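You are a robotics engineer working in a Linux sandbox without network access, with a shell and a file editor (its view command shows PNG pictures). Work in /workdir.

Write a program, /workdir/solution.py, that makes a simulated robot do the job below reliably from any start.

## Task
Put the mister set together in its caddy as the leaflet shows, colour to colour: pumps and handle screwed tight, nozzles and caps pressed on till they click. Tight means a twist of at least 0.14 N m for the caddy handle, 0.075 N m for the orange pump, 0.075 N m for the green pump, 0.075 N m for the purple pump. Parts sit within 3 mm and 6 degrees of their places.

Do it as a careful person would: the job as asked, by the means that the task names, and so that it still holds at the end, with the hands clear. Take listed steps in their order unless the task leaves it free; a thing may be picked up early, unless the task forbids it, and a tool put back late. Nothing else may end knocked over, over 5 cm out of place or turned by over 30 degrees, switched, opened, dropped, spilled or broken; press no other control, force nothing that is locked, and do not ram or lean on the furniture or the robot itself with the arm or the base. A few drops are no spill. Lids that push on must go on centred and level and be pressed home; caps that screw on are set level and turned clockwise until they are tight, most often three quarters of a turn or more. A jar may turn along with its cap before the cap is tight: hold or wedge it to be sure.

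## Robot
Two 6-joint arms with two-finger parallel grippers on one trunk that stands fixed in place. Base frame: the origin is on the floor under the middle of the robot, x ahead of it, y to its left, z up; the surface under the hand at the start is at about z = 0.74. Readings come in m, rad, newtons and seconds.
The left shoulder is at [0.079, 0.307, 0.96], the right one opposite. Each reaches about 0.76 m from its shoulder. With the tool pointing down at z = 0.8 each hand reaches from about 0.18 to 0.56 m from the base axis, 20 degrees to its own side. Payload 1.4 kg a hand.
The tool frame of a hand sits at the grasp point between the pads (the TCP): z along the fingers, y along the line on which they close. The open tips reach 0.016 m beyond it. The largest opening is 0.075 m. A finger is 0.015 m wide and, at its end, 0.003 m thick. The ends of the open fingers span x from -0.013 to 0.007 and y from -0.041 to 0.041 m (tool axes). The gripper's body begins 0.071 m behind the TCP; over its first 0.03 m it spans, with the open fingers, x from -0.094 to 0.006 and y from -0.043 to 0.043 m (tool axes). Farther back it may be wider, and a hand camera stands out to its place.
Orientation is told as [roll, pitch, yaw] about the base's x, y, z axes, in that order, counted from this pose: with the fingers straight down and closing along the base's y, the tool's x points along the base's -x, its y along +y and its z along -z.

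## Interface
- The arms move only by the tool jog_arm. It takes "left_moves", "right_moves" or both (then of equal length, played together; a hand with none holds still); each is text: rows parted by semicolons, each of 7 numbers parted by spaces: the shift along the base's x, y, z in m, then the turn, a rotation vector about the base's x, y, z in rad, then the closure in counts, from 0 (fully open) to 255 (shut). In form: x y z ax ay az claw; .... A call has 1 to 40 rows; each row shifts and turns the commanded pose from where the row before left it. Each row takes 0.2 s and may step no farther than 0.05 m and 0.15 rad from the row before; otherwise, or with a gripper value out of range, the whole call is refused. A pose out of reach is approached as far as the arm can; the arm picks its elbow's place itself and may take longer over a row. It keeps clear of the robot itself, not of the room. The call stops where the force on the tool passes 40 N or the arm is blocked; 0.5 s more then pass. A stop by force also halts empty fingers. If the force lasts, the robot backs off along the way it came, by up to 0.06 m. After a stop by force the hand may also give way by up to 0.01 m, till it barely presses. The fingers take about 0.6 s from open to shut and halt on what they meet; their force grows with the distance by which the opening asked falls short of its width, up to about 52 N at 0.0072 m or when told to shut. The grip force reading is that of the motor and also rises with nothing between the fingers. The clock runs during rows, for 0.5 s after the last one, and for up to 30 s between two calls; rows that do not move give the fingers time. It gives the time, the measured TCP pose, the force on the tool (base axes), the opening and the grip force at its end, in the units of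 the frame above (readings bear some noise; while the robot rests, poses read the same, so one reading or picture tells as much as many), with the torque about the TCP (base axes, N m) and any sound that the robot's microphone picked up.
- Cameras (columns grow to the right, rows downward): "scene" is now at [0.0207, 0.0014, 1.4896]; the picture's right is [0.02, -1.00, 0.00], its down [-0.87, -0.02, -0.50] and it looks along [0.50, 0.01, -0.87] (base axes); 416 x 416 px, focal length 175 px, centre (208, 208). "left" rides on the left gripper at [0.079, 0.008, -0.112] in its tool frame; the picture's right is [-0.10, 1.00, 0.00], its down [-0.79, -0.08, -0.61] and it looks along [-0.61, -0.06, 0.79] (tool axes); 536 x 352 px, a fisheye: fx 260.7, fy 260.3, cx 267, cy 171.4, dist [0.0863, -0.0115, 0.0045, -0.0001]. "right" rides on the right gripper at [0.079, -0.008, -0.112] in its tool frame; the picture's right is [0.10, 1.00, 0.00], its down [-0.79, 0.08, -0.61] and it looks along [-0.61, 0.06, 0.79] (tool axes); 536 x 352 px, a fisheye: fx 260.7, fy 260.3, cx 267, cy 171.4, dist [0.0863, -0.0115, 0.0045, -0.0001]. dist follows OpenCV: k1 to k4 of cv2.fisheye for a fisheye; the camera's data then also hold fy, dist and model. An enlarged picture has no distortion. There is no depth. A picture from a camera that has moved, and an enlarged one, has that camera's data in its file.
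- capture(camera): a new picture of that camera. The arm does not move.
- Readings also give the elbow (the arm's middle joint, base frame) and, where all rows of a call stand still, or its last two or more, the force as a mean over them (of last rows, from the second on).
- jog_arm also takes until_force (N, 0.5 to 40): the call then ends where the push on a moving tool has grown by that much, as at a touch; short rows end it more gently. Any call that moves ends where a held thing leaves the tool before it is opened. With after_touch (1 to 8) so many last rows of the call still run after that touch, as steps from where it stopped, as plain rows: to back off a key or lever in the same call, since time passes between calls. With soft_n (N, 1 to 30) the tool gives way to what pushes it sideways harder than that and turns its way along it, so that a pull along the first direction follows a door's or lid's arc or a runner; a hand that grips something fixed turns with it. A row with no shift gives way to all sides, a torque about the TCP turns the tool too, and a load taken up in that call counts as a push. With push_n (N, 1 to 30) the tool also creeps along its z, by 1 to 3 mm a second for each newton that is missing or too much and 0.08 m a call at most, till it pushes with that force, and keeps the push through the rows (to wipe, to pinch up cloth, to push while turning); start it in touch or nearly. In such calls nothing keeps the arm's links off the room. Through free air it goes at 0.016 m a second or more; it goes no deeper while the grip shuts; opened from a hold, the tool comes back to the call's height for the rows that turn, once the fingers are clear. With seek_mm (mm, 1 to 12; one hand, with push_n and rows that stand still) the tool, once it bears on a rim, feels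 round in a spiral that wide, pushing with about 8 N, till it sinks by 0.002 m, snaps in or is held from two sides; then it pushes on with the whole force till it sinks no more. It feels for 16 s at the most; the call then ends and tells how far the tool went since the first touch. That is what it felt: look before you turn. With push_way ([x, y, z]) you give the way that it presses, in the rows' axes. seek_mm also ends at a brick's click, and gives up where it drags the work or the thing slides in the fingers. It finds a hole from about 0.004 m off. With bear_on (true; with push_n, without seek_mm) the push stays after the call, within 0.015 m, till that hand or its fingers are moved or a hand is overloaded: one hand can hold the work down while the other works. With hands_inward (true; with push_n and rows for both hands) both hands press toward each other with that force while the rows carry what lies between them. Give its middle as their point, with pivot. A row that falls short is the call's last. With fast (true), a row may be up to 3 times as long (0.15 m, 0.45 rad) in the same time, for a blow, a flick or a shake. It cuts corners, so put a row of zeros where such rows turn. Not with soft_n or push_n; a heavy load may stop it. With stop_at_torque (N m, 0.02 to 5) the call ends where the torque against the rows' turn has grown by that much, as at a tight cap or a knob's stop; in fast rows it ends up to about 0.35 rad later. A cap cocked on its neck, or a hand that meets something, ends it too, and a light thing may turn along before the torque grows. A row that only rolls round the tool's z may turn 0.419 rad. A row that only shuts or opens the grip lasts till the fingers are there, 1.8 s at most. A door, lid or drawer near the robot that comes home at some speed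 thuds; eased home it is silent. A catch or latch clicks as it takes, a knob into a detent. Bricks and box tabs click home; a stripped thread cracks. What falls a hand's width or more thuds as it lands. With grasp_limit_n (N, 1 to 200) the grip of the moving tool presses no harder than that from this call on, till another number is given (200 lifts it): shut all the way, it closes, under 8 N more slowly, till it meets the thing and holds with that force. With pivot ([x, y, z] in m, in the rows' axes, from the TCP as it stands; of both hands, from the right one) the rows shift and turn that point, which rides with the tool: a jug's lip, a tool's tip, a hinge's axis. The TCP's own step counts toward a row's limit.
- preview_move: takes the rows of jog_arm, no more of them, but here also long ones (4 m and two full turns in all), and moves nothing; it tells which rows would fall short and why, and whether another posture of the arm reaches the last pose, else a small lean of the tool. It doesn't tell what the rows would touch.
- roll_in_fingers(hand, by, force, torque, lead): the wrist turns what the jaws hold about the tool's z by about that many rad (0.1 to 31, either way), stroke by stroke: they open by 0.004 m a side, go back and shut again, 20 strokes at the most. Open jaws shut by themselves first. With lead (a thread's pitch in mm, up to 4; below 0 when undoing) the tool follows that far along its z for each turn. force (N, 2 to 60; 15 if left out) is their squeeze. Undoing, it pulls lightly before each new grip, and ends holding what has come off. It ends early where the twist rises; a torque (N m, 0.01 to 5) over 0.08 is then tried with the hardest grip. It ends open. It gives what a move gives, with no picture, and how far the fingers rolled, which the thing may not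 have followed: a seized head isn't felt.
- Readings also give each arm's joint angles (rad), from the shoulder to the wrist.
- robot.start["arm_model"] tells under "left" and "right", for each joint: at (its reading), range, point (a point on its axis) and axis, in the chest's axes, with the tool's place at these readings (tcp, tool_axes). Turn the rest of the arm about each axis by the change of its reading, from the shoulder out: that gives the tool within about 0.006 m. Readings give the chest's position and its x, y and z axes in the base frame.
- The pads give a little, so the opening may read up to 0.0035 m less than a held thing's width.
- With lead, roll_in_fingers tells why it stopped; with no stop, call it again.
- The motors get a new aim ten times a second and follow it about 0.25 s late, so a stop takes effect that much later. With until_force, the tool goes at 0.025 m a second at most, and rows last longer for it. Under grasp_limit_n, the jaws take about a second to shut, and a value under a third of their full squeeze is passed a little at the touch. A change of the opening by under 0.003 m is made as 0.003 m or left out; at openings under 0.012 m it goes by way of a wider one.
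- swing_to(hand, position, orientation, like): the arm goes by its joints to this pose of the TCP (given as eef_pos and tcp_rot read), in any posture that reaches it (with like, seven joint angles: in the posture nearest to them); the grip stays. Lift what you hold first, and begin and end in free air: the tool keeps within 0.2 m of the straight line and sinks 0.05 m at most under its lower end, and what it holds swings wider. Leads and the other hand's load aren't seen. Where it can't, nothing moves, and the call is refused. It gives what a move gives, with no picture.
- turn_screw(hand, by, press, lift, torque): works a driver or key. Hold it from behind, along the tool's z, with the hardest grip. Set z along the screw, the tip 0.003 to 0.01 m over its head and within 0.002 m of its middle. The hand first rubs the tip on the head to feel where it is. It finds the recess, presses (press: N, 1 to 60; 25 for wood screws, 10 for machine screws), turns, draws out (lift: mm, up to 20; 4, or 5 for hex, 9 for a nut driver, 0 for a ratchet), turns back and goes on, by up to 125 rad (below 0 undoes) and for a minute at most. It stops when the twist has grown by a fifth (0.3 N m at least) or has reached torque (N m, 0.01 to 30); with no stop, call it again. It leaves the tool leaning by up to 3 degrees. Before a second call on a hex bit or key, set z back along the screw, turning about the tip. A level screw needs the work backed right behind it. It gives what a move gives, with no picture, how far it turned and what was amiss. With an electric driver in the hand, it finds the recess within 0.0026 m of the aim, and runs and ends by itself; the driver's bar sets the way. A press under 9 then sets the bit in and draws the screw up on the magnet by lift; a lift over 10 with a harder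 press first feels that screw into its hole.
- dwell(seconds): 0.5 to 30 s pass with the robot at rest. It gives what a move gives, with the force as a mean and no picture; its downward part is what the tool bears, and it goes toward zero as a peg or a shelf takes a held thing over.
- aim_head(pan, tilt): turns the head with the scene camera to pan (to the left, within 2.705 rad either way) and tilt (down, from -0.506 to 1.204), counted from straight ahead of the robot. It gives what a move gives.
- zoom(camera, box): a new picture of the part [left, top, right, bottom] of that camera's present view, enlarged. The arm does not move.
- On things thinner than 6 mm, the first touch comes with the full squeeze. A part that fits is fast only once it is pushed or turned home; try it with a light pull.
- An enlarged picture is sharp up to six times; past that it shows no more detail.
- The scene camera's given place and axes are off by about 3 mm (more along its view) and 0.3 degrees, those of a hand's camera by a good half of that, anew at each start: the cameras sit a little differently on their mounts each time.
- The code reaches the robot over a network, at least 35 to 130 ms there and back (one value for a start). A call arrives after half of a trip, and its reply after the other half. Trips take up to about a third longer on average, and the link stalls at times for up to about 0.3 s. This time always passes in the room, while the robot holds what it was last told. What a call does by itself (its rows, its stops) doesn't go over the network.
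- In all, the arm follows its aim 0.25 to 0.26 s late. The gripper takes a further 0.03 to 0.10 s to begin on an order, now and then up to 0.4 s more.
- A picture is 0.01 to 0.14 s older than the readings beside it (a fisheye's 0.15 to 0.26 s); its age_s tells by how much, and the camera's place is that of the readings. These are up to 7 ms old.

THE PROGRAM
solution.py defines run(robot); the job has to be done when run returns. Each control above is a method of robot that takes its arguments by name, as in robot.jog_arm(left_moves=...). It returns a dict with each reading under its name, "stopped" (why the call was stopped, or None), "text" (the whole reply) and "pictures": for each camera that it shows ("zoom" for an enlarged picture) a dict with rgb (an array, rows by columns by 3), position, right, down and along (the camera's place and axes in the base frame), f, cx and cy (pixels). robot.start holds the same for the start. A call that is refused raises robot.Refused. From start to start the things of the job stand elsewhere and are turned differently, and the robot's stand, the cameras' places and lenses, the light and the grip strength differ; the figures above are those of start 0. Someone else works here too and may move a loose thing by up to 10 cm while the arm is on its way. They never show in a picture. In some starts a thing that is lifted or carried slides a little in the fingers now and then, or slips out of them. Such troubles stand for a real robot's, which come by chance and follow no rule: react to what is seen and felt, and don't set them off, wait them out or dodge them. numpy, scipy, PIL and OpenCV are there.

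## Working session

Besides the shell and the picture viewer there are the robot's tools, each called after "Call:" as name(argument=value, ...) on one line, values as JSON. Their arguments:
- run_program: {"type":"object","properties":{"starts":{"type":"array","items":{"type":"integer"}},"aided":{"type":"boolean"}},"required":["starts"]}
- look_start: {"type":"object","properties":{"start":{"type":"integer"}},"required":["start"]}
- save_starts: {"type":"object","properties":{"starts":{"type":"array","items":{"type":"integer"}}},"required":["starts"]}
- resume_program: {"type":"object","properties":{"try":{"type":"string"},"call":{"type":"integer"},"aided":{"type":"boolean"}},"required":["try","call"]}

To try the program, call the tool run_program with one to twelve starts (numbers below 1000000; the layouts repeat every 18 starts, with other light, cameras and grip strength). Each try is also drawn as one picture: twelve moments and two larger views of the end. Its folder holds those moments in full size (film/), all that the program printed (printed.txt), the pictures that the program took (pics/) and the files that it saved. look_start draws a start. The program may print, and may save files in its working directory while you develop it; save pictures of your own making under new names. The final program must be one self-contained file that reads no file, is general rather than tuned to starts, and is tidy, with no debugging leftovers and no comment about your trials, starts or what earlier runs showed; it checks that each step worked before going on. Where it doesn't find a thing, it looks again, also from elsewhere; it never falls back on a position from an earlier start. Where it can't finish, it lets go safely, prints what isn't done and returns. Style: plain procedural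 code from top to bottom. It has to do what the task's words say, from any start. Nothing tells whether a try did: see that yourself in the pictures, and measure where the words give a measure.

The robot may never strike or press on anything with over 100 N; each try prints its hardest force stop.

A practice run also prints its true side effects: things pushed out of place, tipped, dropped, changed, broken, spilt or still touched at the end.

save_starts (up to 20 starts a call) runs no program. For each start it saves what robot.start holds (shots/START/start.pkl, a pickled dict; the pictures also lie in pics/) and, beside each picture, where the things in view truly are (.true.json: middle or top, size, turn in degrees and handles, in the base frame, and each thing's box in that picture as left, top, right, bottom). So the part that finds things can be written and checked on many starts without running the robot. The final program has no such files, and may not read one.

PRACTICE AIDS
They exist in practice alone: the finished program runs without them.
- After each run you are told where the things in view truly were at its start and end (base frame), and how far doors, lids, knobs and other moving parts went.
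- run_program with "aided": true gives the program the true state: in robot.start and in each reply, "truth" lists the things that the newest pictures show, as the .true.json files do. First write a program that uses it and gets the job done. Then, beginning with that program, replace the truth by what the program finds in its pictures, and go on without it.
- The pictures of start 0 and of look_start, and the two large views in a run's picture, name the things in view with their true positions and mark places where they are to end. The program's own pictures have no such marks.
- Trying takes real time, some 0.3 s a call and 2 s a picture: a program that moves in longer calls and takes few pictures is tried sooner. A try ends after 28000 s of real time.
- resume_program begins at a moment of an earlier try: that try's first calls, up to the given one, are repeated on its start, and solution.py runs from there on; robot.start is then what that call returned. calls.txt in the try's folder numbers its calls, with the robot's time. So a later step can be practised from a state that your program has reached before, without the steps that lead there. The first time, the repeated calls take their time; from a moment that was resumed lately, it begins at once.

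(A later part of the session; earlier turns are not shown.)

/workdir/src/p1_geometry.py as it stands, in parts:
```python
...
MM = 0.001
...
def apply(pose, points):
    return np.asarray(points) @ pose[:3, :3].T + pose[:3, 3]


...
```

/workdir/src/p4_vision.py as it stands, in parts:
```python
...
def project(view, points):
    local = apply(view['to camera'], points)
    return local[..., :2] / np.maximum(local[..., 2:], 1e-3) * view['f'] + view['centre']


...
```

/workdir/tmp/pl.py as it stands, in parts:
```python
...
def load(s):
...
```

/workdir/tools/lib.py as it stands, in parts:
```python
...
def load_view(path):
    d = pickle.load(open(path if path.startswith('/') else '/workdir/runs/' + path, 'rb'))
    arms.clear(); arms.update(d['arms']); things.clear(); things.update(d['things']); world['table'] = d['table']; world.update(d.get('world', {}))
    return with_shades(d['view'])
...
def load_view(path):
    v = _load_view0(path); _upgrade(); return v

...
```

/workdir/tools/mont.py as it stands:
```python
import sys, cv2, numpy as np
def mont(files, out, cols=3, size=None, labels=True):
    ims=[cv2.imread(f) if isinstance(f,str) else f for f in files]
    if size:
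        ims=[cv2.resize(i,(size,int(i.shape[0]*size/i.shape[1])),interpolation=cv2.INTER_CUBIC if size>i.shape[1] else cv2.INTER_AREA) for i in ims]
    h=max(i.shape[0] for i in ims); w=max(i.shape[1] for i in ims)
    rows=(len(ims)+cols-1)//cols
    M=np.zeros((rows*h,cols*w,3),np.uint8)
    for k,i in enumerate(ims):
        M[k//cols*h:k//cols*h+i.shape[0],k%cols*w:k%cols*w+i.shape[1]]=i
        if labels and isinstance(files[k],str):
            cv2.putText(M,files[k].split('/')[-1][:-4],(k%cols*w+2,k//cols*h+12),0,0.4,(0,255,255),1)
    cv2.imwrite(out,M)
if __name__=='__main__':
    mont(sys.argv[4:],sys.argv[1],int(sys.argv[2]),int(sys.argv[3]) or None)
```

```bash
cd /workdir; cat src/p3_shapes.py | sed -n 1,100p; for s in 109 107 119; do echo == $s; awk '/DROPPING/{f=1} f' runs/046_start$s/dev.txt | grep -v "fit v\|plunge to\|CHECKPOINT\|  block \|   press " | head -14 | cut -c1-200; done
```

```text
# ---------------------------------------------------------------- shapes

# Round parts, in mm: the profile as (height, radius), the rims that show as lines, the heights of the coloured
# stretch, and the tilts (degrees) at which the part can rest on the table, the usual one first.
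SHAPES = {
    'bottle': dict(profile=[(0, 16.3), (1.7, 17.8), (63.5, 17.8), (68.4, 16.2), (72, 12), (72, 8.6), (81, 8.6), (83.7, 7.6)],
                   rims=[(83.7, 6.5)], coloured=(2, 68), tilts=(0, 90)),
    'cap': dict(profile=[(0, 13.45), (25.35, 13.45), (27.85, 12.55)], rims=[(0, 10.5)], coloured=(0, 28), tilts=(0, 90, 180)),
    'nozzle': dict(profile=[(0, 6.93), (12.85, 6.93), (13.45, 6.75)], rims=[], coloured=(0, 14), tilts=(0, 90, 180)),
    'pump': dict(profile=[(1, 1.5), (35.6, 1.5), (42.8, 3.9), (56, 3.9), (56, 13.45), (69.4, 13.45), (71, 13),
                          (71, 10.2), (78.4, 10.2), (78.4, 1.75), (86.9, 1.75)], rims=[], coloured=(56, 71), tilts=(90,)),
    'funnel': dict(profile=[(0, 3), (2, 4), (10.3, 4), (30.9, 18), (41, 18)], rims=[(41, 17)], coloured=(20, 41), tilts=(64, 180)),
    'handle': dict(profile=[(0, 3), (2.3, 3), (2.3, 13), (3.3, 13), (10.2, 8.55), (15.3, 8.55), (15.3, 3.95), (119.2, 3.95),
                            (119.2, 8.6), (124.8, 14), (141.6, 14), (143.8, 12.8)], rims=[], coloured=(122.5, 143.5),
                   tilts=(0, 89.5, 180)),
}
for _shape in SHAPES.values():
    _shape.update(profile=np.array(_shape['profile']) * MM, rims=np.array(_shape['rims']).reshape(-1, 2) * MM,
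                  coloured=np.array(_shape['coloured']) * MM, tilts=np.radians(_shape['tilts']))
    _shape['height'], _shape['radius'] = _shape['profile'].max(0)

# Other things are sets of boxes, each with its middle and its half size.
BLOCKS = {kind: np.array(boxes).reshape(-1, 2, 3) * MM for kind, boxes in {
    'caddy': [(0, 0, 13, 76, 76, 13), (0, 0, 33, 3, 3, 7.5)],
    'rack': [(0, 0, 4, 40, 115, 4), (0, 0, 66, 23, 115, 4), (0, -109.5, 35, 23, 5.5, 27), (0, 109.5, 35, 23, 5.5, 27)],
    'leaflet': [(40, 0, 152, 40, 210, 152)]}.items()}
CADDY_HALF, CADDY_TOP = 76 * MM, 26 * MM
SOCKETS = {'orange': (39 * MM, 39 * MM), 'green': (39 * MM, -39 * MM), 'purple': (-39 * MM, -39 * MM)}
FUNNEL_HOLE = (-39 * MM, 39 * MM)
RING_RADIUS, RING_TOP, HOLE_RADIUS = 25.4 * MM, CADDY_TOP + 0.6 * MM, 4.9 * MM
DISC_RADIUS, DISC_TOP = 14 * MM, CADDY_TOP + 2.4 * MM
RACK_PLATE, RACK_HOLES, FUNNEL_IN_RACK = 8 * MM, np.array([-78, -26, 26, 78]) * MM, 53 * MM
LEAFLET_LEAN = 0.5
LEAFLET_COLUMNS, LEAFLET_ROWS = np.array([-201, -67, 67, 201]) * MM, np.array([0, 96, 185, 273]) * MM
CORNERS = np.array(list(itertools.product((-1, 1), repeat=3)))

FINGER_TIP = 16 * MM
# A finger's section at heights above the grasp point: its back and front along the tool's x, and its thickness.
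FINGER = np.array([(-16, -12, 4, 3), (0, -26, 5, 5), (12, -38, 5, 7), (48, -85, 6, 20), (66, -90, 6, 26)]) * MM


def new_thing(kind, pose, colour=None, boxes=None):
    """A loose thing, with the middle and the radius of a ball that holds it."""
    boxes = BLOCKS.get(kind, boxes)
    if boxes is None:
        middle, extent = UP * SHAPES[kind]['height'] / 2, np.hypot(SHAPES[kind]['height'] / 2, SHAPES[kind]['radius'])
    else:
        low, high = (boxes[:, 0] - boxes[:, 1]).min(0), (boxes[:, 0] + boxes[:, 1]).max(0)
        middle, extent = (low + high) / 2, length(high - low) / 2
    return dict(kind=kind, pose=pose, colour=colour, boxes=boxes, middle=middle, extent=extent, state='loose')


def middle_of(thing):
    return apply(thing['pose'], thing['middle'])


def coloured_axis(kind, pose, count=1):
    """Points along the axis of a part's coloured stretch."""
    return apply(pose, np.outer(np.linspace(*SHAPES[kind]['coloured'], 2 * count + 1)[1::2], UP))


def others_than(*names):
    return [thing for name, thing in things.items() if name not in names]


def distance_to(thing, points):
    """Roughly the distance from points to a thing; below zero inside it."""
    local = apply(inverse(thing['pose']), points)
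    if thing['boxes'] is not None:
        out = np.abs(local[..., None, :] - thing['boxes'][:, 0]) - thing['boxes'][:, 1]
        return (length(np.maximum(out, 0)) + np.minimum(out.max(-1), 0)).min(-1)
    profile = SHAPES[thing['kind']]['profile']
    z, r = local[..., 2], length(local[..., :2])
    best = np.full(z.shape, np.inf)
    for (z0, r0), (z1, r1) in zip(profile, profile[1:]):
        if z1 > z0:
            across, along = r - np.interp(z, [z0, z1], [r0, r1]), np.maximum(z0 - z, z - z1)
            best = np.minimum(best, np.where(along > 0, np.hypot(np.maximum(across, 0), along), across))
    return best


def behind_fingers(eye, points, width):
    """Which points the fingers hide, or nearly hide, from an eye; all in the tool's frame."""
    heights = np.arange(-FINGER_TIP - MM, 66 * MM, 1.5 * MM)
    share = (-heights - eye[2]) / np.maximum(points[:, 2:] - eye[2], 1e-6)
    x, y = (eye[i] + share * (points[:, i:i + 1] - eye[i]) for i in (0, 1))
    back, front, thick = (np.interp(heights, FINGER[:, 0], FINGER[:, i]) for i in (1, 2, 3))
    out = np.abs(y) - width / 2
    return ((share < 1) & (x > back - MM) & (x < front + MM) & (out > -0.8 * MM) & (out < thick + 2 * MM)).any(1)


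def ring(centre, radius, spacing):
    """Points on a level circle, and its tangents."""
    angle = np.linspace(0, 2 * np.pi, max(12, int(2 * np.pi * radius / spacing)), endpoint=False)
    out = np.c_[np.cos(angle), np.sin(angle), 0 * angle]
    return centre + radius * out, np.cross(UP, out)


def stroke(a, b, spacing):
    """Points on a straight stretch, and its tangents."""
== 109
[101 175s] DROPPING funnel [ 577.53 -176.59  840.48] [0.01 0.   1.  ]
[103 177s] TROUBLE test drop ['attempt', 'put_in', 'put_in', 'set_on_seat', 'travel', 'travel', 'dropping']
[119 188s]    try v23 funnel 0.93
[119 188s]   found funnel 0.93 [ 591.58 -174.39  748.55] [-0.88 -0.21  0.42]
[123 204s]    try v24 funnel 0.61
[123 204s]   found funnel 0.61 [ 588.68 -198.38  743.81] [-0.73  0.55  0.41]
[123 204s] TROUBLE neither hand can get the funnel to its place ['attempt', 'put_in', 'put_in', 'pick', 'grasp', 'hover_at', 'plan_pick']
[137 217s]  plan green nozzle right lean 0 span 14 roll 0.00 open 34 grasp 0.0 total 10.0
[142 232s]    reach miss [-0.14 -0.57  0.3 ]
[143 233s]    reach miss [ 0.35 -0.73 -0.33]
[147 238s]  put: cost 10.0 [ 458.28 -280.15  741.03] [0. 0. 1.]
[148 241s] DROPPING green nozzle [ 448.07 -266.21  815.01] [0. 0. 1.]
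[150 243s] TROUBLE test drop ['attempt', 'make_room', 'move_aside', 'put_down', 'travel', 'travel', 'dropping']
[166 253s]    try v28 green nozzle 1.00
== 107
[111 199s] DROPPING funnel [406.05  51.96 842.39] [-0.   -0.01  1.  ]
[113 202s] TROUBLE test drop ['attempt', 'put_in', 'put_in', 'set_on_seat', 'travel', 'travel', 'dropping']
[134 214s]    try v23 funnel 0.90
[134 214s]   found funnel 0.90 [408.99 -46.02 782.67] [ 0. -0. -1.]
[134 214s]    try v23 orange pump 0.94
[134 214s]   found orange pump 0.94 [445.75 -12.39 756.87] [-0.    1.   -0.03]
[134 214s] TROUBLE neither hand can get the funnel to its place ['attempt', 'put_in', 'put_in', 'pick', 'grasp', 'hover_at', 'plan_pick']
[153 244s]    try v25 orange pump 0.83
[153 244s]   found orange pump 0.83 [448.17 -11.86 750.27] [-0.03  1.    0.07]
[153 244s]  plan orange pump left lean 72 span 3 roll 0.00 open 23 grasp 0.4 total 20.1
[158 259s]    reach miss [1.01 1.4  1.32]
[159 261s]    reach miss [1.75 0.83 2.53]
[163 265s]  put: cost 19.6 [345.36 276.76 755.09] [-0.5   0.86  0.  ]
[164 270s] DROPPING orange pump [442.08 138.86 847.11] [-0.23  0.97  0.03]
== 119
[97 171s] DROPPING funnel [578.46  66.02 849.04] [ 0.05 -0.01  1.  ]
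[98 171s]   ROBOT jog_arm ['heard: thud']
[99 174s] TROUBLE test drop ['attempt', 'put_in', 'put_in', 'set_on_seat', 'travel', 'travel', 'dropping']
[113 185s]    try v23 funnel 0.77
[113 185s]   found funnel 0.77 [561.78  74.73 745.35] [ 0.89 -0.2   0.42]
[117 201s]    try v24 funnel 0.65
[117 201s]   found funnel 0.65 [604.03  46.08 752.82] [-0.66  0.53  0.53]
[117 201s]  plan funnel left lean -10 span 36 roll 0.00 open 56 grasp 9.4 total 9.5
[121 212s]    try v25 funnel 0.35
[121 212s] TROUBLE the funnel is not where it was ['attempt', 'put_in', 'put_in', 'pick', 'grasp', 'hover_at', 'refit_resting']
[133 225s]    try v26 funnel 0.74
[133 225s]   found funnel 0.74 [560.92  70.84 745.12] [ 0.9  -0.09  0.43]
[137 241s]    try v27 funnel 0.53
[137 241s] TROUBLE the funnel is not where it seemed to be ['attempt', 'put_in', 'put_in', 'pick', 'grasp', 'hover_at', 'look_closely']
```

```bash
cd /workdir && cat src/p7_survey.py
```

```text
# ---------------------------------------------------------------- finding things in a picture

AREA = np.array([[0.17, -0.52], [0.88, 0.52]])  # ahead and to the left, as the head faces at the start
TILE = 76
# For each colour, against the table's white: the range of hue, the least chroma and the most brightness.
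TINTS = {'orange': (0.35, 0.95, 0.25, 1), 'green': (2.15, 2.95, 0.16, 1), 'purple': (-1.4, -0.65, 0.16, 1),
         'wood': (0.95, 1.5, 0.2, 1), 'brown': (0.1, 0.95, 0.1, -0.5), 'steel': (-4, 4, 0, -0.3)}
# The parts in the order in which they are put in, with their kinds and colours.
PARTS = {'funnel': ('funnel', 'steel'),
         **{'%s %s' % (colour, kind): (kind, colour) for kind in ('bottle', 'pump', 'nozzle', 'cap') for colour in COLOURS},
         'handle': ('handle', 'brown')}
STEPS = ('funnel', 'bottle', 'pump', 'nozzle', 'cap', 'handle')


def overview():
    """One sharp picture of the work area, pieced together from enlarged pictures of the scene camera."""
    lens, pose = world['lens']['scene'], camera_now('scene')
    whole = {'to camera': inverse(pose), 'f': lens['f'], 'centre': np.array([lens['cx'], lens['cy']])}
    corners = list(itertools.product(*AREA.T, (world['table'], world['table'] + 0.06)))
    corners = project(whole, apply(world['facing'], corners))
    size = np.array(lens['rgb'].shape[1::-1])
    counts = np.minimum(np.ceil(np.ptp(corners, axis=0) / TILE), size // TILE).astype(int)
    first = np.clip((corners.min(0) + corners.max(0) - counts * TILE) / 2, 0, size - counts * TILE).astype(int)
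    tiles = [[world['robot'].zoom(camera='scene', box=[int(v) for v in (left, top, left + TILE, top + TILE)])['pictures']['zoom']
              for left in first[0] + TILE * np.arange(counts[0])] for top in first[1] + TILE * np.arange(counts[1])]
    corner = tiles[0][0]
    return with_shades({'camera': 'scene', 'rgb': np.vstack([np.hstack([tile['rgb'] for tile in row]) for row in tiles]),
                        'f': corner['f'], 'centre': np.array([corner['cx'], corner['cy']]) - 0.5,
                        'eye': pose[:3, 3], 'to camera': inverse(pose)})


def tint(view, colour):
    """Which pixels have a colour."""
    if 'tints' not in view:
        shades = np.log(view['smooth'] + 4) - view['white']
        warm, yellow = shades[..., 0] - shades[..., 1], shades[..., 1] - shades[..., 2]
        hue, chroma, bright = np.arctan2(yellow, warm), np.hypot(warm, yellow), shades.mean(2)
        view['tints'] = {name: ((hue > low) & (hue < high) & (chroma > least) & (bright < most)).astype(np.float32)
                         for name, (low, high, least, most) in TINTS.items()}
        view['tints']['steel'] *= chroma < 0.25
        view['tints']['white'] = ((chroma < 0.08) & (bright > -0.33)).astype(np.uint8)
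        view['tints']['orange'] += view['tints']['wood'] * (view['smooth'][..., 0] > 245)  # glare turns orange yellow
    return view['tints'][colour]


def in_area(points):
    local = apply(inverse(world['facing']), points)[..., :2]
    return ((local > AREA[0]) & (local < AREA[1])).all(-1)


def table_grid(spacing):
    ahead, left = np.meshgrid(*(np.arange(low, high, spacing) for low, high in AREA.T))
    return apply(world['facing'], np.c_[ahead.ravel(), left.ravel(), np.full(ahead.size, world['table'])])


def outside(outline_points, points):
    """How far points lie outside an outline, seen from above; below zero inside it."""
    return np.array([-cv2.pointPolygonTest(outline_points, (float(x), float(y)), True) for x, y, _ in points])


def find_table(view):
    """The outline of the table's top: the largest white stretch in a picture."""
    mask = cv2.morphologyEx(tint(view, 'white'), cv2.MORPH_OPEN, np.ones((9, 9), np.uint8))
    border = max(cv2.findContours(mask, cv2.RETR_EXTERNAL, cv2.CHAIN_APPROX_NONE)[0], key=cv2.contourArea)[::5, 0]
    points = on_level(view, border, world['table'])
    return cv2.convexHull(points[~behind_arms(view, points), :2].astype(np.float32))


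def colour_marks(kind):
    """Points on a block with the colour that they have (weight 1) or lack (weight -1)."""
    if kind == 'caddy':
        marks = [(colour, ring([*place, RING_TOP], 22 * MM, 0.012)[0], 1) for colour, place in SOCKETS.items()]
        return marks + [('wood', np.vstack([ring([*FUNNEL_HOLE, CADDY_TOP], r, 1)[0] for r in (0.014, 0.028)]), 1)]
    if kind == 'rack':
        along = np.linspace(-0.105, 0.105, 8)
        return [('wood', np.array([(x, y, z) for y in along for x, z in ((-0.034, 0.008), (-0.016, 0.07), (0.016, 0.07))]), 1),
                ('wood', np.array([(x, y, z) for y in along for x, z in ((-0.052, 0), (0.036, 0.07))]), -1)]
    pictures = [(0, y, z) for y in (-0.112, -0.136, -0.16) for z in (0.022, 0.05, 0.078)] + [(0, y, 0.032) for y in (-0.02, 0, 0.02)]
    paper = [(0, y, z) for y in (-0.19, -0.08, -0.05, 0.06) for z in (0.02, 0.05, 0.08)]
    return [('wood', np.array(pictures), 1), ('wood', np.array(paper), -1)]


def find_block(view, kind, spots, yaws):
    """The pose near one of the spots and yaws at which a block best shows in a picture, and how well it shows."""
    others = [thing for thing in others_than(kind) if thing['state'] == 'loose']
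    for thing in others:
        spots = spots[distance_to(thing, spots + UP * 0.005) > 0.03]
    lean = turn([0, LEAFLET_LEAN if kind == 'leaflet' else 0, 0])
    scores = np.zeros((len(yaws), len(spots)))
    for colour, points, weight in colour_marks(kind):
        blurred = cv2.GaussianBlur(tint(view, colour), (0, 0), 2.5)
        for k, yaw in enumerate(yaws):
            scores[k] += weight * sample(blurred, project(view, spots[:, None] + apply(turn(UP * yaw) @ lean, points))).mean(1)
    best = (0.0, None)
    for _ in range(8):
        k, j = np.unravel_index(np.argmax(scores), scores.shape)
        scores[np.ix_(np.cos(yaws - yaws[k]) > 0.99, length(spots - spots[j]) < 0.02)] = -1
        frame = shift(spots[j]) @ turn(UP * yaws[k])
        solids = others_than(kind) if kind != 'caddy' else others + carried_by_caddy(frame)
        pose, share, _ = fit(view, [(kind, np.eye(4))], frame @ lean, frame, [0.01, 0.01, 0, 0, 0, 0.1], 0.01, solids)
        if share > best[0]:
            best = (share, pose)
    return best


def carried_by_caddy(pose):
    """The parts that have been set, as they would stand with the caddy at a pose."""
    return [dict(thing, pose=pose @ inverse(things['caddy']['pose']) @ thing['pose'])
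            for thing in things.values() if thing['state'] != 'loose']


def at_rest(kind, point, yaw, tilt):
    """The pose of a part that rests on a level top, with the middle of its coloured stretch over a point of that top."""
    z, r = SHAPES[kind]['profile'].T
    pose = turn(UP * yaw) @ turn([0, tilt, 0])
    over = apply(pose, UP * SHAPES[kind]['coloured'].mean()) * [1, 1, 0]
    return shift(point - over + UP * (r * np.sin(tilt) - z * np.cos(tilt)).max()) @ pose


def colour_share(view, name, pose):
    """How well a picture shows a part's colour where it would be at a pose, and not beside it."""
    kind, colour = PARTS[name]
    axis, radius = coloured_axis(kind, pose, 7), SHAPES[kind]['radius']
    coloured = 0.0
    for part in (0.6, 0.9):
        inner = (axis[1:-1, None] + ring(0, part * radius, 1)[0] @ pose[:3, :3].T).reshape(-1, 3)
        inner = inner[in_picture(view, project(view, inner)) & ~hidden(view, inner, others_than(name), MM)]
        if len(inner) >= 10:
            tinted = sample(tint(view, colour), project(view, inner)[None]).mean()
            coloured = max(coloured, min(1.0, tinted / 0.6) * min(1.0, 0.7 + len(inner) / 150))
    across = unit(np.cross(pose[:3, 2], view['eye'] - axis[3])) * (radius + 4 * MM)
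    spills = sample(tint(view, colour), project(view, axis + np.array([across, -across])[:, None])).mean() * (kind != 'funnel')
    return coloured * (1 - 0.5 * spills)


def fit_resting(view, name, pose, reach, doubt, known=False):
    """Fit a resting part to a picture, within reach of a pose that is off by about doubt.

    Gives how well its lines and its colour show, and its pose. Clear lines alone will do for a part known to be there.
    """
    kind = PARTS[name][0]
    frame = shift(coloured_axis(kind, pose)[0]) @ turn(UP * heading(pose[:, 2]))
    spread = [doubt, doubt] + ([1.3 * MM, 0, 0.03, 30 * doubt] if is_lying(pose) else [1 * MM, 0.003, 0.003, 0])
    pose, share, _ = fit(view, [(kind, np.eye(4))], pose, frame, spread, reach, others_than(name))
    return share * max(colour_share(view, name, pose), 0.9 * known * share ** 2), pose


def forget(name):
    """Take a part off the map that is not where it was, and may have fallen."""
    del things[name]
    world['fallen'].add(name)


def footholds(view, points, fallen):
    """Where parts rest that would be at these points on the table: there, on the rack's plate, or on the caddy."""
    feet = np.c_[points[:, :2], np.full(len(points), world['table'])]
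    slopes = (view['eye'] - points) / (view['eye'] - points)[:, 2:]
    for kind, height in (('rack', RACK_PLATE), ('caddy', CADDY_TOP))[:1 + fallen]:
        if kind in things:
            on_it = distance_to(things[kind], feet + slopes * height - UP * height / 2) < 0
            feet[on_it] += slopes[on_it] * height
    return feet


def blobs(view, name, height):
    """The footholds of the clearest unexplained patches of a part's colour and size, taken to be at a height over them."""
    kind, colour = PARTS[name]
    middle = on_level(view, np.array(view['rgb'].shape[1::-1]) / 2, world['table'] + height)
    size = SHAPES[kind]['radius'] * view['f'] / np.clip(apply(view['to camera'], middle)[2], 0.1, 1.5)
    mask = cv2.resize(tint(view, colour), None, fx=0.5, fy=0.5, interpolation=cv2.INTER_AREA)
    strength = cv2.GaussianBlur(mask, (0, 0), 0.3 * size) - cv2.GaussianBlur(mask, (0, 0), 0.8 * size)
    window = np.ones((int(size / 2) * 2 + 1,) * 2, np.uint8)
    rows, columns = np.nonzero((strength >= cv2.dilate(strength, window)) & (strength > 0.12))
    pixels, fallen = 2 * np.c_[columns, rows][np.argsort(-strength[rows, columns])] + 0.5, name in world['fallen']
    feet = footholds(view, on_level(view, pixels, world['table'] + height), fallen)
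    feet = feet[in_area(feet) & (outside(world['top'], feet) < (0.01 if view['camera'] == 'scene' else 0.2))]
    return feet[~hidden(view, feet + UP * height, others_than(name), 0.0)][:5 + 3 * fallen]


def guesses(view, name):
    """Poses from which to fit a part: as it usually rests and, once it has gone missing, as it may have fallen."""
    kind = PARTS[name][0]
    poses = []
    if kind == 'funnel' and 'rack' in things:
        poses = [things['rack']['pose'] @ shift([0, y, FUNNEL_IN_RACK]) for y in RACK_HOLES]
    for tilt in SHAPES[kind]['tilts'][:None if name in world['fallen'] else 1 - bool(poses)]:
        for foot in blobs(view, name, coloured_axis(kind, at_rest(kind, np.zeros(3), 0, tilt))[0, 2]):
            poses += [at_rest(kind, foot, yaw, tilt) for yaw in (np.arange(0, 6.28, 0.35) if np.sin(tilt) > 0.5 else [0])]
    return poses


def find_part(view, name, poses):
    """Of some rough poses, the one from which a part best fits a picture without standing in something else."""
    kind = PARTS[name][0]
    reach, best = 0.8 * SHAPES[kind]['radius'], (0.0, None)
    for _ in range(2):
        for pose in poses:
            score, pose = fit_resting(view, name, pose, reach, reach)
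            axis = coloured_axis(kind, pose, 3)
            if distance_to(things['caddy'], axis[1] - UP * CADDY_TOP) < 0:
                score *= 0.8  # the caddy's rings have the parts' colours
            if score > best[0] and all(distance_to(other, axis).min() > 4 * MM for other in others_than(name)):
                best = (score, pose)
        if best[0] < 0.35 or not is_lying(best[1]):
            break
        poses = [about(coloured_axis(kind, best[1])[0], turn(UP * yaw)) @ best[1] @ shift(UP * along * reach)
                 for yaw in (-0.1, 0, 0.1) for along in (-0.7, 0, 0.7)]
    return best


def out_of_sight(view, thing, others):
    """Whether other things hide most of a part's coloured stretch."""
    return hidden(dict(view, camera='scene'), coloured_axis(thing['kind'], thing['pose'], 5), others, 2 * MM).mean() > 0.7


def refit_resting(view, name):
    """Fit a part on the map to a picture, or find it nearby; forget it if it does not show though it should.

    Tells whether the part is in the picture's sight.
    """
    thing = things[name]
    if out_of_sight(view, thing, others_than(name)):
        return False
    score, pose = fit_resting(view, name, thing['pose'], 6 * MM, 2.5 * MM, True)
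    if score < 0.7 or length(coloured_axis(thing['kind'], pose - thing['pose'])[0]) > 5 * MM:
        score, pose = max((score - 0.05, pose), find_part(view, name, [pose] + guesses(view, name)), key=lambda found: found[0])
    if score < 0.45:
        forget(name)
        raise Trouble('the %s is not where it was' % name)
    thing['pose'] = pose
    return True


def find_parts(view, names):
    """Add those of the named parts that a picture shows, the clearest first."""
    tried = {}
    for needed in (0.82, 0.7, 0.6) if view['camera'] != 'scene' else (0.82, 0.72):
        for name in sorted(names, key=lambda name: -SHAPES[PARTS[name][0]]['radius']):
            if name not in things:
                if name not in tried or tried[name][0] != len(things):
                    tried[name] = (len(things), *find_part(view, name, guesses(view, name)))
                _, score, pose = tried[name]
                if score > needed:
                    things[name] = new_thing(PARTS[name][0], pose, PARTS[name][1])
                    say('  found', name, '%.2f' % score, pose[:3, 3] * 1000, pose[:3, 2])


def find_clutter(view):
    """Take patches of colour that nothing known explains for low boxes."""
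    mask = cv2.morphologyEx(sum(tint(view, colour) for colour in COLOURS), cv2.MORPH_OPEN, np.ones((5, 5), np.uint8))
    count, labels, stats, _ = cv2.connectedComponentsWithStats((mask[::3, ::3] > 0).astype(np.uint8))
    for label in range(1, count):
        if 30 < stats[label, cv2.CC_STAT_AREA] < 1000:
            points = on_level(view, 3 * np.argwhere(labels == label)[:, ::-1], world['table'] + 0.012)
            points = points[~hidden(view, points, things.values(), 3 * MM)]
            if len(points) > 30:
                middle, size, angle = cv2.minAreaRect(points[:, :2].astype(np.float32))
                boxes = np.array([[(0, 0, 0.01), (size[0] / 2, size[1] / 2, 0.01)]])
                things['clutter %d' % label] = new_thing('clutter', standing_at([*middle, np.radians(angle)], world['table']), None, boxes)


def find_blocks(view):
    """Find the caddy, the rack and the leaflet, unless they still are where they were."""
    facing = heading(world['facing'][:, 0])
    spots = table_grid(0.008)
    spots = spots[in_picture(view, project(view, spots))]
    wooden = sample(cv2.GaussianBlur(tint(view, 'wood'), (0, 0), 12), project(view, spots + UP * 0.02)[None])[0] > 0.15
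    for kind, where, yaws, needed in (('caddy', spots[wooden], np.arange(0, 6.28, 0.14), 0.65),
                                      ('rack', spots[wooden], facing + np.arange(-1.57, 1.57, 0.07), 0.5),
                                      ('leaflet', spots, facing + np.arange(-0.7, 0.7, 0.07), 0.45)):
        share = 0.0
        if kind in things:
            pose = things[kind]['pose']
            pose, share, _ = fit(view, [(kind, np.eye(4))], pose, shift(pose[:3, 3]), [0.01, 0.01, 0, 0, 0, 0.1], 0.01, others_than(kind))
        if share < needed + 0.1 and len(where):
            share, pose = max((share, pose if share else None), find_block(view, kind, where, yaws), key=lambda found: found[0])
        say('  block', kind, '%.2f' % share)
        if share > needed and kind == 'caddy' and kind in things:
            set_caddy(pose)
        elif share > needed:
            things[kind] = new_thing(kind, pose)
    if 'caddy' not in things:
        raise Trouble('the caddy is not to be seen')


def drop_the_gone(view):
    """Forget loose parts that a picture should show but does not, and follow those that have shifted."""
    for name in [name for name in PARTS if name in things and things[name]['state'] == 'loose']:
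        thing = things[name]
        axis = coloured_axis(thing['kind'], thing['pose'], 5)
        if in_picture(view, project(view, axis)).all() and not hidden(view, axis, others_than(name), 3 * MM).any():
            score, pose = fit_resting(view, name, thing['pose'], 8 * MM, 8 * MM)
            if score < 0.55 and not thing.get('out of sight'):
                forget(name)
            elif score > 0.8 and length(pose[:3, 3] - thing['pose'][:3, 3]) > 8 * MM:
                thing['pose'] = pose


# ---------------------------------------------------------------- surveying the table

def missing():
    return [name for name in PARTS if name not in things]


def field():
    """The outline of the stretch on which the things of the job stand, and which therefore is table."""
    feet = [middle_of(thing)[None, :2] for name, thing in things.items() if name in PARTS and thing['state'] != 'held']
    feet += [apply(things[kind]['pose'], CORNERS * BLOCKS[kind][0, 1])[:, :2] for kind in ('caddy', 'rack') if kind in things]
    world['feet'] = cv2.convexHull(np.vstack([world.get('feet', feet[0]), *feet]).astype(np.float32))[:, 0]
    return world['feet']


def look_onto(points, weights, radius):
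    """A picture from the hand's camera that can best see some points."""
    middle = np.average(points, 0, weights)
    best = (0.0, None, None)
    for hand in HANDS:
        for q, eye in zip(*viewpoints(hand, middle, (0.22, 0.3, 0.38), 0.03)):
            clear = ~hidden({'camera': 'scene', 'eye': eye}, points, [t for t in things.values() if t['boxes'] is not None
                                                                      or distance_to(t, middle) > 0.005], 2 * MM)
            score = (weights @ clear) * (1 + unit(eye - middle)[2]) / np.sqrt(length(eye - middle)) / (1 + 0.05 * q[5] ** 2)
            if score > best[0]:
                best = (score, hand, q)
    return look_from(best[1], best[2], middle, radius) if best[0] else None


def behind_arms(view, points):
    """Which points the robot's arms hide from the scene camera."""
    joints = [np.vstack([arm['point'][0], chain(arm, arm['q'])[1]]) for arm in arms.values()]
    links = np.vstack([np.linspace(own[:-1], own[1:], 8).reshape(-1, 3) for own in joints])
    return (length(np.cross(links - view['eye'], unit(points - view['eye'])[:, None])) < 0.06).any(1)


def unexplained(view, colour):
    """Points on the table at which a picture shows a colour that no known thing accounts for."""
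    pixels = 4 * np.argwhere(cv2.erode(tint(view, colour), np.ones((3, 3), np.uint8))[::4, ::4] > 0)[:, ::-1]
    points = on_level(view, pixels, world['table'] + 0.012)
    points = points[in_area(points)]
    return points[~hidden(view, points, [t for t in things.values() if t['colour'] == colour or t['kind'] in ('caddy', 'leaflet')], 4 * MM)]


def hiding_places(view, name):
    """Points at which a part that a picture does not show may be, and how likely each is."""
    kind, colour = PARTS[name]
    height = coloured_axis(kind, at_rest(kind, np.zeros(3), 0, SHAPES[kind]['tilts'][0]))[0, 2]
    points = table_grid(0.012) + UP * height
    covered = hidden(view, points, others_than('leaflet'), -1 * MM) & (outside(world['top'], points) < 0)
    points = points[covered | behind_arms(view, points) | ~in_picture(view, project(view, points))]
    points = points[np.min([distance_to(thing, points) for thing in things.values()], axis=0) > 3 * MM]
    traces, patches = unexplained(view, colour), blobs(view, name, height) + UP * height
    traces = traces[outside(field(), traces) < 0.03]
    traces = traces[::len(traces) // 200 + 1]
    weights = np.r_[np.ones(len(points)), np.full(len(traces), min(5.0, 60 / (len(traces) + 1))), np.full(len(patches), 25.0)]
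    points = np.vstack([points, traces, patches])
    return points, weights * np.exp(-np.maximum(outside(field(), points), 0) / 0.08)


def hunt(name, points, weights, count):
    """Look for a part with the hands' cameras, at the likeliest points first."""
    for _ in range(count):
        if name in things or not len(points):
            return
        near = length(points[:, None] - points[weights > 0.2 * weights.max()]) < 0.07
        near = near[:, np.argmax(weights @ near)]
        view = look_onto(points[near], weights[near], 0.13)
        if view:
            sought = missing()
            find_parts(view, sought)
            for found in set(sought) & set(things):
                things[found].update({'out of sight': True, 'seen closely': True})
            weights = weights * np.where(in_picture(view, project(view, points), 20) & ~hidden(view, points, things.values(), MM), 0.02, 1)
        weights[near] *= 0.4


def look_closely(name):
    """Tell from close by which way a lying part points."""
    thing = things[name]
    middle = coloured_axis(thing['kind'], thing['pose'])[0]
    points = np.vstack([middle, ring(middle, 0.02, 1)[0]])
    view = look_onto(points, np.r_[6.0, np.ones(len(points) - 1)], 0.09)
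    del things[name]
    if view:
        find_parts(view, [name] + missing())
    if name not in things:
        raise Trouble('the %s is not where it seemed to be' % name)
    things[name].update({'out of sight': thing.get('out of sight'), 'seen closely': True})


def survey(names, count):
    """Bring the map of the table up to date, and look from elsewhere for those of the named parts that do not show."""
    for hand in HANDS:
        park(hand)
    view = overview()
    for name in [name for name in things if name.startswith('clutter')]:
        del things[name]
    world['top'] = find_table(view)
    find_blocks(view)
    drop_the_gone(view)
    find_parts(view, missing())
    for name, places in [(name, hiding_places(view, name)) for name in names if name not in things]:
        hunt(name, *places, count)
    find_clutter(view)


def scene_caddy(near):
    """The caddy's pose as the scene camera sees it near a pose."""
    pose, share, _ = fit(look('scene', near[:3, 3], 0.15), [('caddy', np.eye(4))], near, near, [0.02, 0.02, 0, 0, 0, 0.1], 0.02,
                         others_than('caddy'))
    if share < 0.6:
        raise Trouble('the caddy has moved')
    return pose


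def get_ready():
    """Map the table, calibrate both arms on the caddy, and bring the scene camera into line with them."""
    world.update({'sightings': [], 'scene fix': np.eye(4), 'table': 0.74})
    world.pop('feet', None)
    things.clear()
    for arm in arms.values():
        arm['errors'] = USUAL_ERRORS.copy()
    survey([], 0)
    seen = scene_caddy(things['caddy']['pose'])
    for hand in HANDS:
        sight_caddy(hand, 8)
    park(HANDS[-1])
    if length(six_of(inverse(seen) @ scene_caddy(seen)) * [1, 1, 1, 0, 0, 0.1]) > 1.5 * MM:
        raise Trouble('the caddy has moved')
    world['scene fix'] = things['caddy']['pose'] @ inverse(seen)
    for thing in others_than('caddy'):
        thing['pose'] = world['scene fix'] @ thing['pose']
    survey(PARTS, 3)
```

```bash
cd /workdir && cat tools/lib.py; cat > tmp/f1.py <<'EOF'
import sys,pickle
for f,n in [('046_start109/v/023','refill funnel'),('046_start109/v/024','refill funnel'),('046_start119/v/023','refill funnel'),('046_start119/v/024','refill funnel'),('046_start119/v/025','refill funnel'),('046_start107/v/023','refill funnel')]:
    d=pickle.load(open('runs/%s.pkl'%f,'rb')); print(f,d['truth'].get(n))
EOF
python3 tmp/f1.py; grep -h -A12 "DROPPING funnel" runs/046_start1{12,20,06}/dev.txt | grep "found funnel" | cut -c1-120;  python3 tools/mont.py tmp/m.png 3 500 runs/046_start109/v/024.jpg runs/046_start119/v/024.jpg runs/046_start119/v/025.jpg runs/046_start119/v/027.jpg runs/046_start107/v/023.jpg runs/046_start119/v/023.jpg
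```

```text
"""offline access to the program's functions:  from lib import *"""
import glob, pickle, sys, json
exec(compile(''.join(open(f).read() for f in sorted(glob.glob('/workdir/src/p[0-9]*.py'))), 'prog', 'exec'))
np.set_printoptions(linewidth=200, suppress=True, precision=2)
def load_view(path):
    d = pickle.load(open(path if path.startswith('/') else '/workdir/runs/' + path, 'rb'))
    arms.clear(); arms.update(d['arms']); things.clear(); things.update(d['things']); world['table'] = d['table']; world.update(d.get('world', {}))
    return with_shades(d['view'])
def say(*a): VERB and print(*a)
VERB=[]
def load_cp(path):
    d = pickle.load(open('/workdir/runs/' + path, 'rb'))
    for store, key in ((world, 'world'), (arms, 'arms'), (things, 'things')): store.clear(); store.update(d[key])
    return d
def top_view(title='', S=700, extra=()):
    im = np.full((int(.75*S), int(1.0*S), 3), 255, np.uint8)
    px = lambda p: np.c_[(.5 - p[:, 1]) * S, (.9 - p[:, 0]) * S].astype(np.int32)
    col = dict(orange=(0,120,255), green=(0,160,0), purple=(160,0,140), steel=(120,120,120), brown=(20,50,90))
    for n, t in things.items():
        if t['boxes'] is not None:
            for m, h in t['boxes']: cv2.polylines(im, [cv2.convexHull(px(apply(t['pose'], m + CORNERS * h)))], True, (0, 0, 255) if 'clutter' in n else (60, 120, 160), 1)
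        else:
            pr = SHAPES[t['kind']]['profile']
            for (z0, r0), (z1, r1) in zip(pr, pr[1:]):
                cv2.fillConvexPoly(im, cv2.convexHull(px(apply(t['pose'], np.vstack([ring(UP*z0, r0, 1)[0], ring(UP*z1, r1, 1)[0]])))), col[t['colour']])
    for h in HANDS:
        c = px(arms[h]['point'][:1])[0]
        for r in (.46, .6, .7): cv2.circle(im, tuple(int(v) for v in c), int(r * S), (200, 200, 200), 1)
    cv2.putText(im, title, (5, 18), 0, .6, (0, 0, 0), 1)
    return im
_load_cp0 = load_cp
def _upgrade():
    for arm in arms.values():
        upper, fore = np.diff(arm['square'][1][1:4], axis=0)
        arm['straight'] = SQUARE[2] - angle_between(upper * [1, 0, 1], fore * [1, 0, 1])
def load_cp(path):
    d = _load_cp0(path); _upgrade(); return d
_load_view0 = load_view
def load_view(path):
    v = _load_view0(path); _upgrade(); return v

_with_shades0 = with_shades
def with_shades(view):
    world.setdefault('whites', {}); world.setdefault('fallen', set()); world.setdefault('top', np.float32([[.2,-.6],[.9,-.6],[.9,.7],[.2,.7]]))
    return _with_shades0(view)
_load_cp1 = load_cp
def load_cp(path):
    d = _load_cp1(path); world.setdefault('whites', {}); world.setdefault('fallen', set()); world.setdefault('top', np.float32([[.2,-.6],[.9,-.6],[.9,.7],[.2,.7]])); return d
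_upgrade0 = _upgrade
def _upgrade():
    _upgrade0()
    for arm in arms.values(): arm.setdefault('barred', []); arm.setdefault('goal', np.eye(4))
046_start109/v/023 {'name': 'refill funnel', 'centre': [0.573, -0.177, 0.759], 'size': [0.036, 0.036, 0.041], 'yaw': 167.0, 'tilt': 68, 'foot_top_z': [0.731, 0.786]}
046_start109/v/024 {'name': 'refill funnel', 'centre': [0.573, -0.177, 0.759], 'size': [0.036, 0.036, 0.041], 'yaw': 167.0, 'tilt': 68, 'foot_top_z': [0.731, 0.786]}
046_start119/v/023 {'name': 'refill funnel', 'centre': [0.58, 0.067, 0.761], 'size': [0.036, 0.036, 0.041], 'yaw': -145.0, 'tilt': 0, 'foot_top_z': [0.74, 0.781]}
046_start119/v/024 {'name': 'refill funnel', 'centre': [0.58, 0.067, 0.761], 'size': [0.036, 0.036, 0.041], 'yaw': -145.0, 'tilt': 0, 'foot_top_z': [0.74, 0.781]}
046_start119/v/025 {'name': 'refill funnel', 'centre': [0.58, 0.067, 0.761], 'size': [0.036, 0.036, 0.041], 'yaw': -145.0, 'tilt': 0, 'foot_top_z': [0.74, 0.781]}
046_start107/v/023 {'name': 'refill funnel', 'centre': [0.406, 0.052, 0.862], 'size': [0.036, 0.036, 0.041], 'yaw': -167.0, 'tilt': 1, 'foot_top_z': [0.841, 0.883]}
```

View /workdir/tmp/m.png

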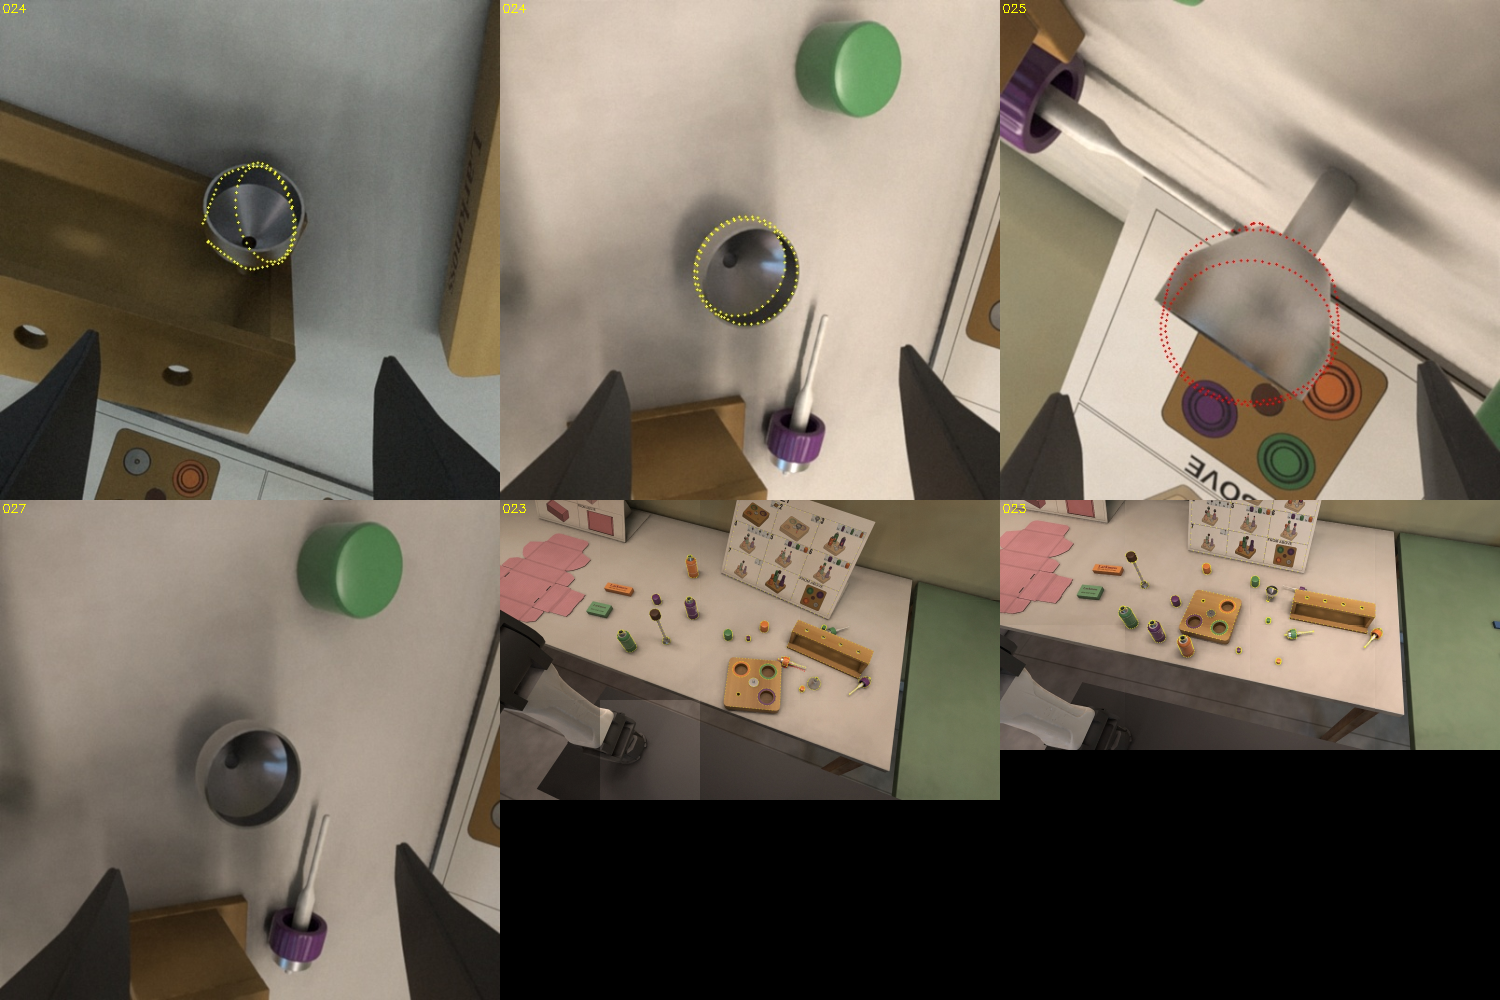

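```bash
cd /workdir && for s in 112 106 109 120; do echo == $s; awk '/DROPPING.*nozzle/{f=1} f' runs/046_start$s/dev.txt | grep "try v.*nozzle\|found.*nozzle\|TROUB\|plan" | head -7 | cut -c1-130; done; cat > tmp/f1.py <<'EOF'
import sys,pickle
for s in (112,106,109,120):
    d=pickle.load(open('runs/046_start%d/cp_end.pkl'%s,'rb')); print(s,[(n,t['centre'],t['tilt'],t['yaw']) for n,t in d['truth'].items() if t.get('tilt',0)>5 and 'pump' not in n])
EOF
python3 tmp/f1.py
```

```text
== 112
[939 1670s] TROUBLE test drop ['attempt', 'put_in', 'put_in', 'set_on_seat', 'travel', 'travel', 'dropping']
[960 1681s]    try v130 purple nozzle 1.00
[960 1681s]   found purple nozzle 1.00 [ 462.55 -259.88  747.65] [ 0.78  0.62 -0.  ]
[960 1681s]  plan green nozzle right lean -40 span 14 roll 0.00 open 34 grasp 1.4 total 3.5
[995 1737s]  plan orange nozzle right lean -20 span 14 roll 0.00 open 34 grasp 0.4 total 1.8
[1037 1800s]    try v147 purple nozzle 1.00
[1037 1800s]   found purple nozzle 1.00 [ 462.47 -258.72  747.73] [ 0.8   0.6  -0.01]
== 106
[817 1486s] TROUBLE test drop ['attempt', 'put_in', 'put_in', 'set_on_seat', 'travel', 'travel', 'dropping']
[831 1497s]    try v130 green nozzle 1.00
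[831 1497s]   found green nozzle 1.00 [508.1   29.8  747.64] [-0.63  0.78 -0.  ]
[831 1497s]  plan purple nozzle left lean -40 span 14 roll 0.00 open 34 grasp 1.5 total 3.6
[869 1559s]  plan orange nozzle left lean -40 span 14 roll 0.00 open 34 grasp 2.3 total 4.4
[908 1612s]    try v147 green nozzle 1.00
[908 1612s]   found green nozzle 1.00 [509.11  29.56 747.54] [-0.76  0.65 -0.01]
== 109
[150 243s] TROUBLE test drop ['attempt', 'make_room', 'move_aside', 'put_down', 'travel', 'travel', 'dropping']
[166 253s]    try v28 green nozzle 1.00
[166 253s]   found green nozzle 1.00 [ 434.42 -240.92  741.05] [0. 0. 1.]
[166 253s] TROUBLE neither hand can get the funnel to its place ['attempt', 'put_in', 'put_in', 'pick', 'grasp', 'hover_at', 'plan
[176 253s]  plan green nozzle right lean 0 span 14 roll 0.00 open 34 grasp 0.0 total 10.0
[180 271s]    try v30 green nozzle 0.99
[184 275s]    try v31 green nozzle 1.00
== 120
[915 1838s] TROUBLE test drop ['attempt', 'put_in', 'put_in', 'set_on_seat', 'travel', 'travel', 'dropping']
[929 1849s]    try v140 green nozzle 0.47
[929 1849s]  plan purple nozzle right lean -50 span 14 roll 0.00 open 34 grasp 3.9 total 7.1
[964 1904s]  plan orange nozzle left lean -20 span 14 roll 0.00 open 34 grasp 0.5 total 1.1
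[1011 1975s]    try v157 green nozzle 0.50
[1015 1989s]    try v158 green nozzle 1.00
[1015 1989s]   found green nozzle 1.00 [515.47  23.55 741.82] [0. 0. 1.]
112 [('purple nozzle', [0.468, -0.254, 0.747], 90, -51.0)]
106 [('green nozzle', [0.505, 0.034, 0.747], 90, -129.0), ('orange cap', [0.627, 0.097, 0.754], 180, 38.0)]
109 [('purple bottle', [0.453, 0.16, 0.758], 90, -117.0), ('refill funnel', [0.573, -0.177, 0.759], 68, 167.0), ('green nozzle', [0.435, -0.195, 0.747], 90, 109.0)]
120 [('caddy handle', [0.425, 0.364, 0.753], 89, -67.0)]
```

```bash
cd /workdir && grep -h "DROPPING" runs/046_start1{06,20}/dev.txt | cut -c1-80; cat > tmp/f2.py <<'EOF'
import sys; sys.path.insert(0,'tools')
from lib import *
out=[]
for f,n in [('046_start112/v/147','purple nozzle'),('046_start112/v/130','purple nozzle'),('046_start106/v/147','green nozzle'),('046_start106/v/130','green nozzle'),('046_start109/v/030','green nozzle'),('046_start109/v/031','green nozzle'),('046_start120/v/158','green nozzle'),('046_start120/v/159','green nozzle')]:
    v=load_view(f+'.pkl'); t=pickle.load(open('runs/'+f+'.pkl','rb'))['truth'][n]
    c=np.array(t['centre']); u=project(v,c); r=int(25*MM*v['f']/apply(v['to camera'],c)[2])
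    im=cv2.getRectSubPix(v['rgb'],(2*r,2*r),tuple(float(x) for x in u)); out.append(cv2.resize(im,(350,350),interpolation=cv2.INTER_CUBIC)); print(f,r,t['tilt'])
cv2.imwrite('tmp/m.png',np.vstack([np.hstack(out[:4]),np.hstack(out[4:])])[...,::-1])
EOF
OMP_NUM_THREADS=1 python3 tmp/f2.py
```

```text
[97 167s] DROPPING funnel [ 590.07 -122.73  850.54] [0.   0.01 1.  ]
[234 404s] DROPPING green bottle [656.65  26.41 804.84] [ 0.03 -0.01  1.  ]
[374 634s] DROPPING green pump [ 389.53 -220.7   800.61] [ 0.88 -0.47 -0.04]
[815 1483s] DROPPING green nozzle [497.51 -38.84 832.35] [ 0.01 -0.01  1.  ]
[931 1652s] DROPPING orange cap [638.23 170.02 828.4 ] [0.01 0.05 1.  ]
[111 220s] DROPPING funnel [507.64 -74.92 849.62] [-0. -0.  1.]
[201 416s] DROPPING green cap [ 495.34 -123.48  828.48] [ 0.03 -0.    1.  ]
[306 608s] DROPPING green bottle [487.26 196.6  812.7 ] [0.01 0.   1.  ]
[427 809s] DROPPING green pump [ 483.85 -293.95  800.59] [-0.69 -0.72 -0.01]
[913 1835s] DROPPING green nozzle [503.07  36.76 872.69] [-0.01 -0.01  1.  ]
[1188 2309s] DROPPING handle [508.6  280.63 823.69] [ 0.02 -0.    1.  ]
046_start112/v/147 69 90
046_start112/v/130 32 90
046_start106/v/147 69 90
046_start106/v/130 25 90
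046_start109/v/030 186 88
046_start109/v/031 69 88
046_start120/v/158 42 0
046_start120/v/159 178 0
```

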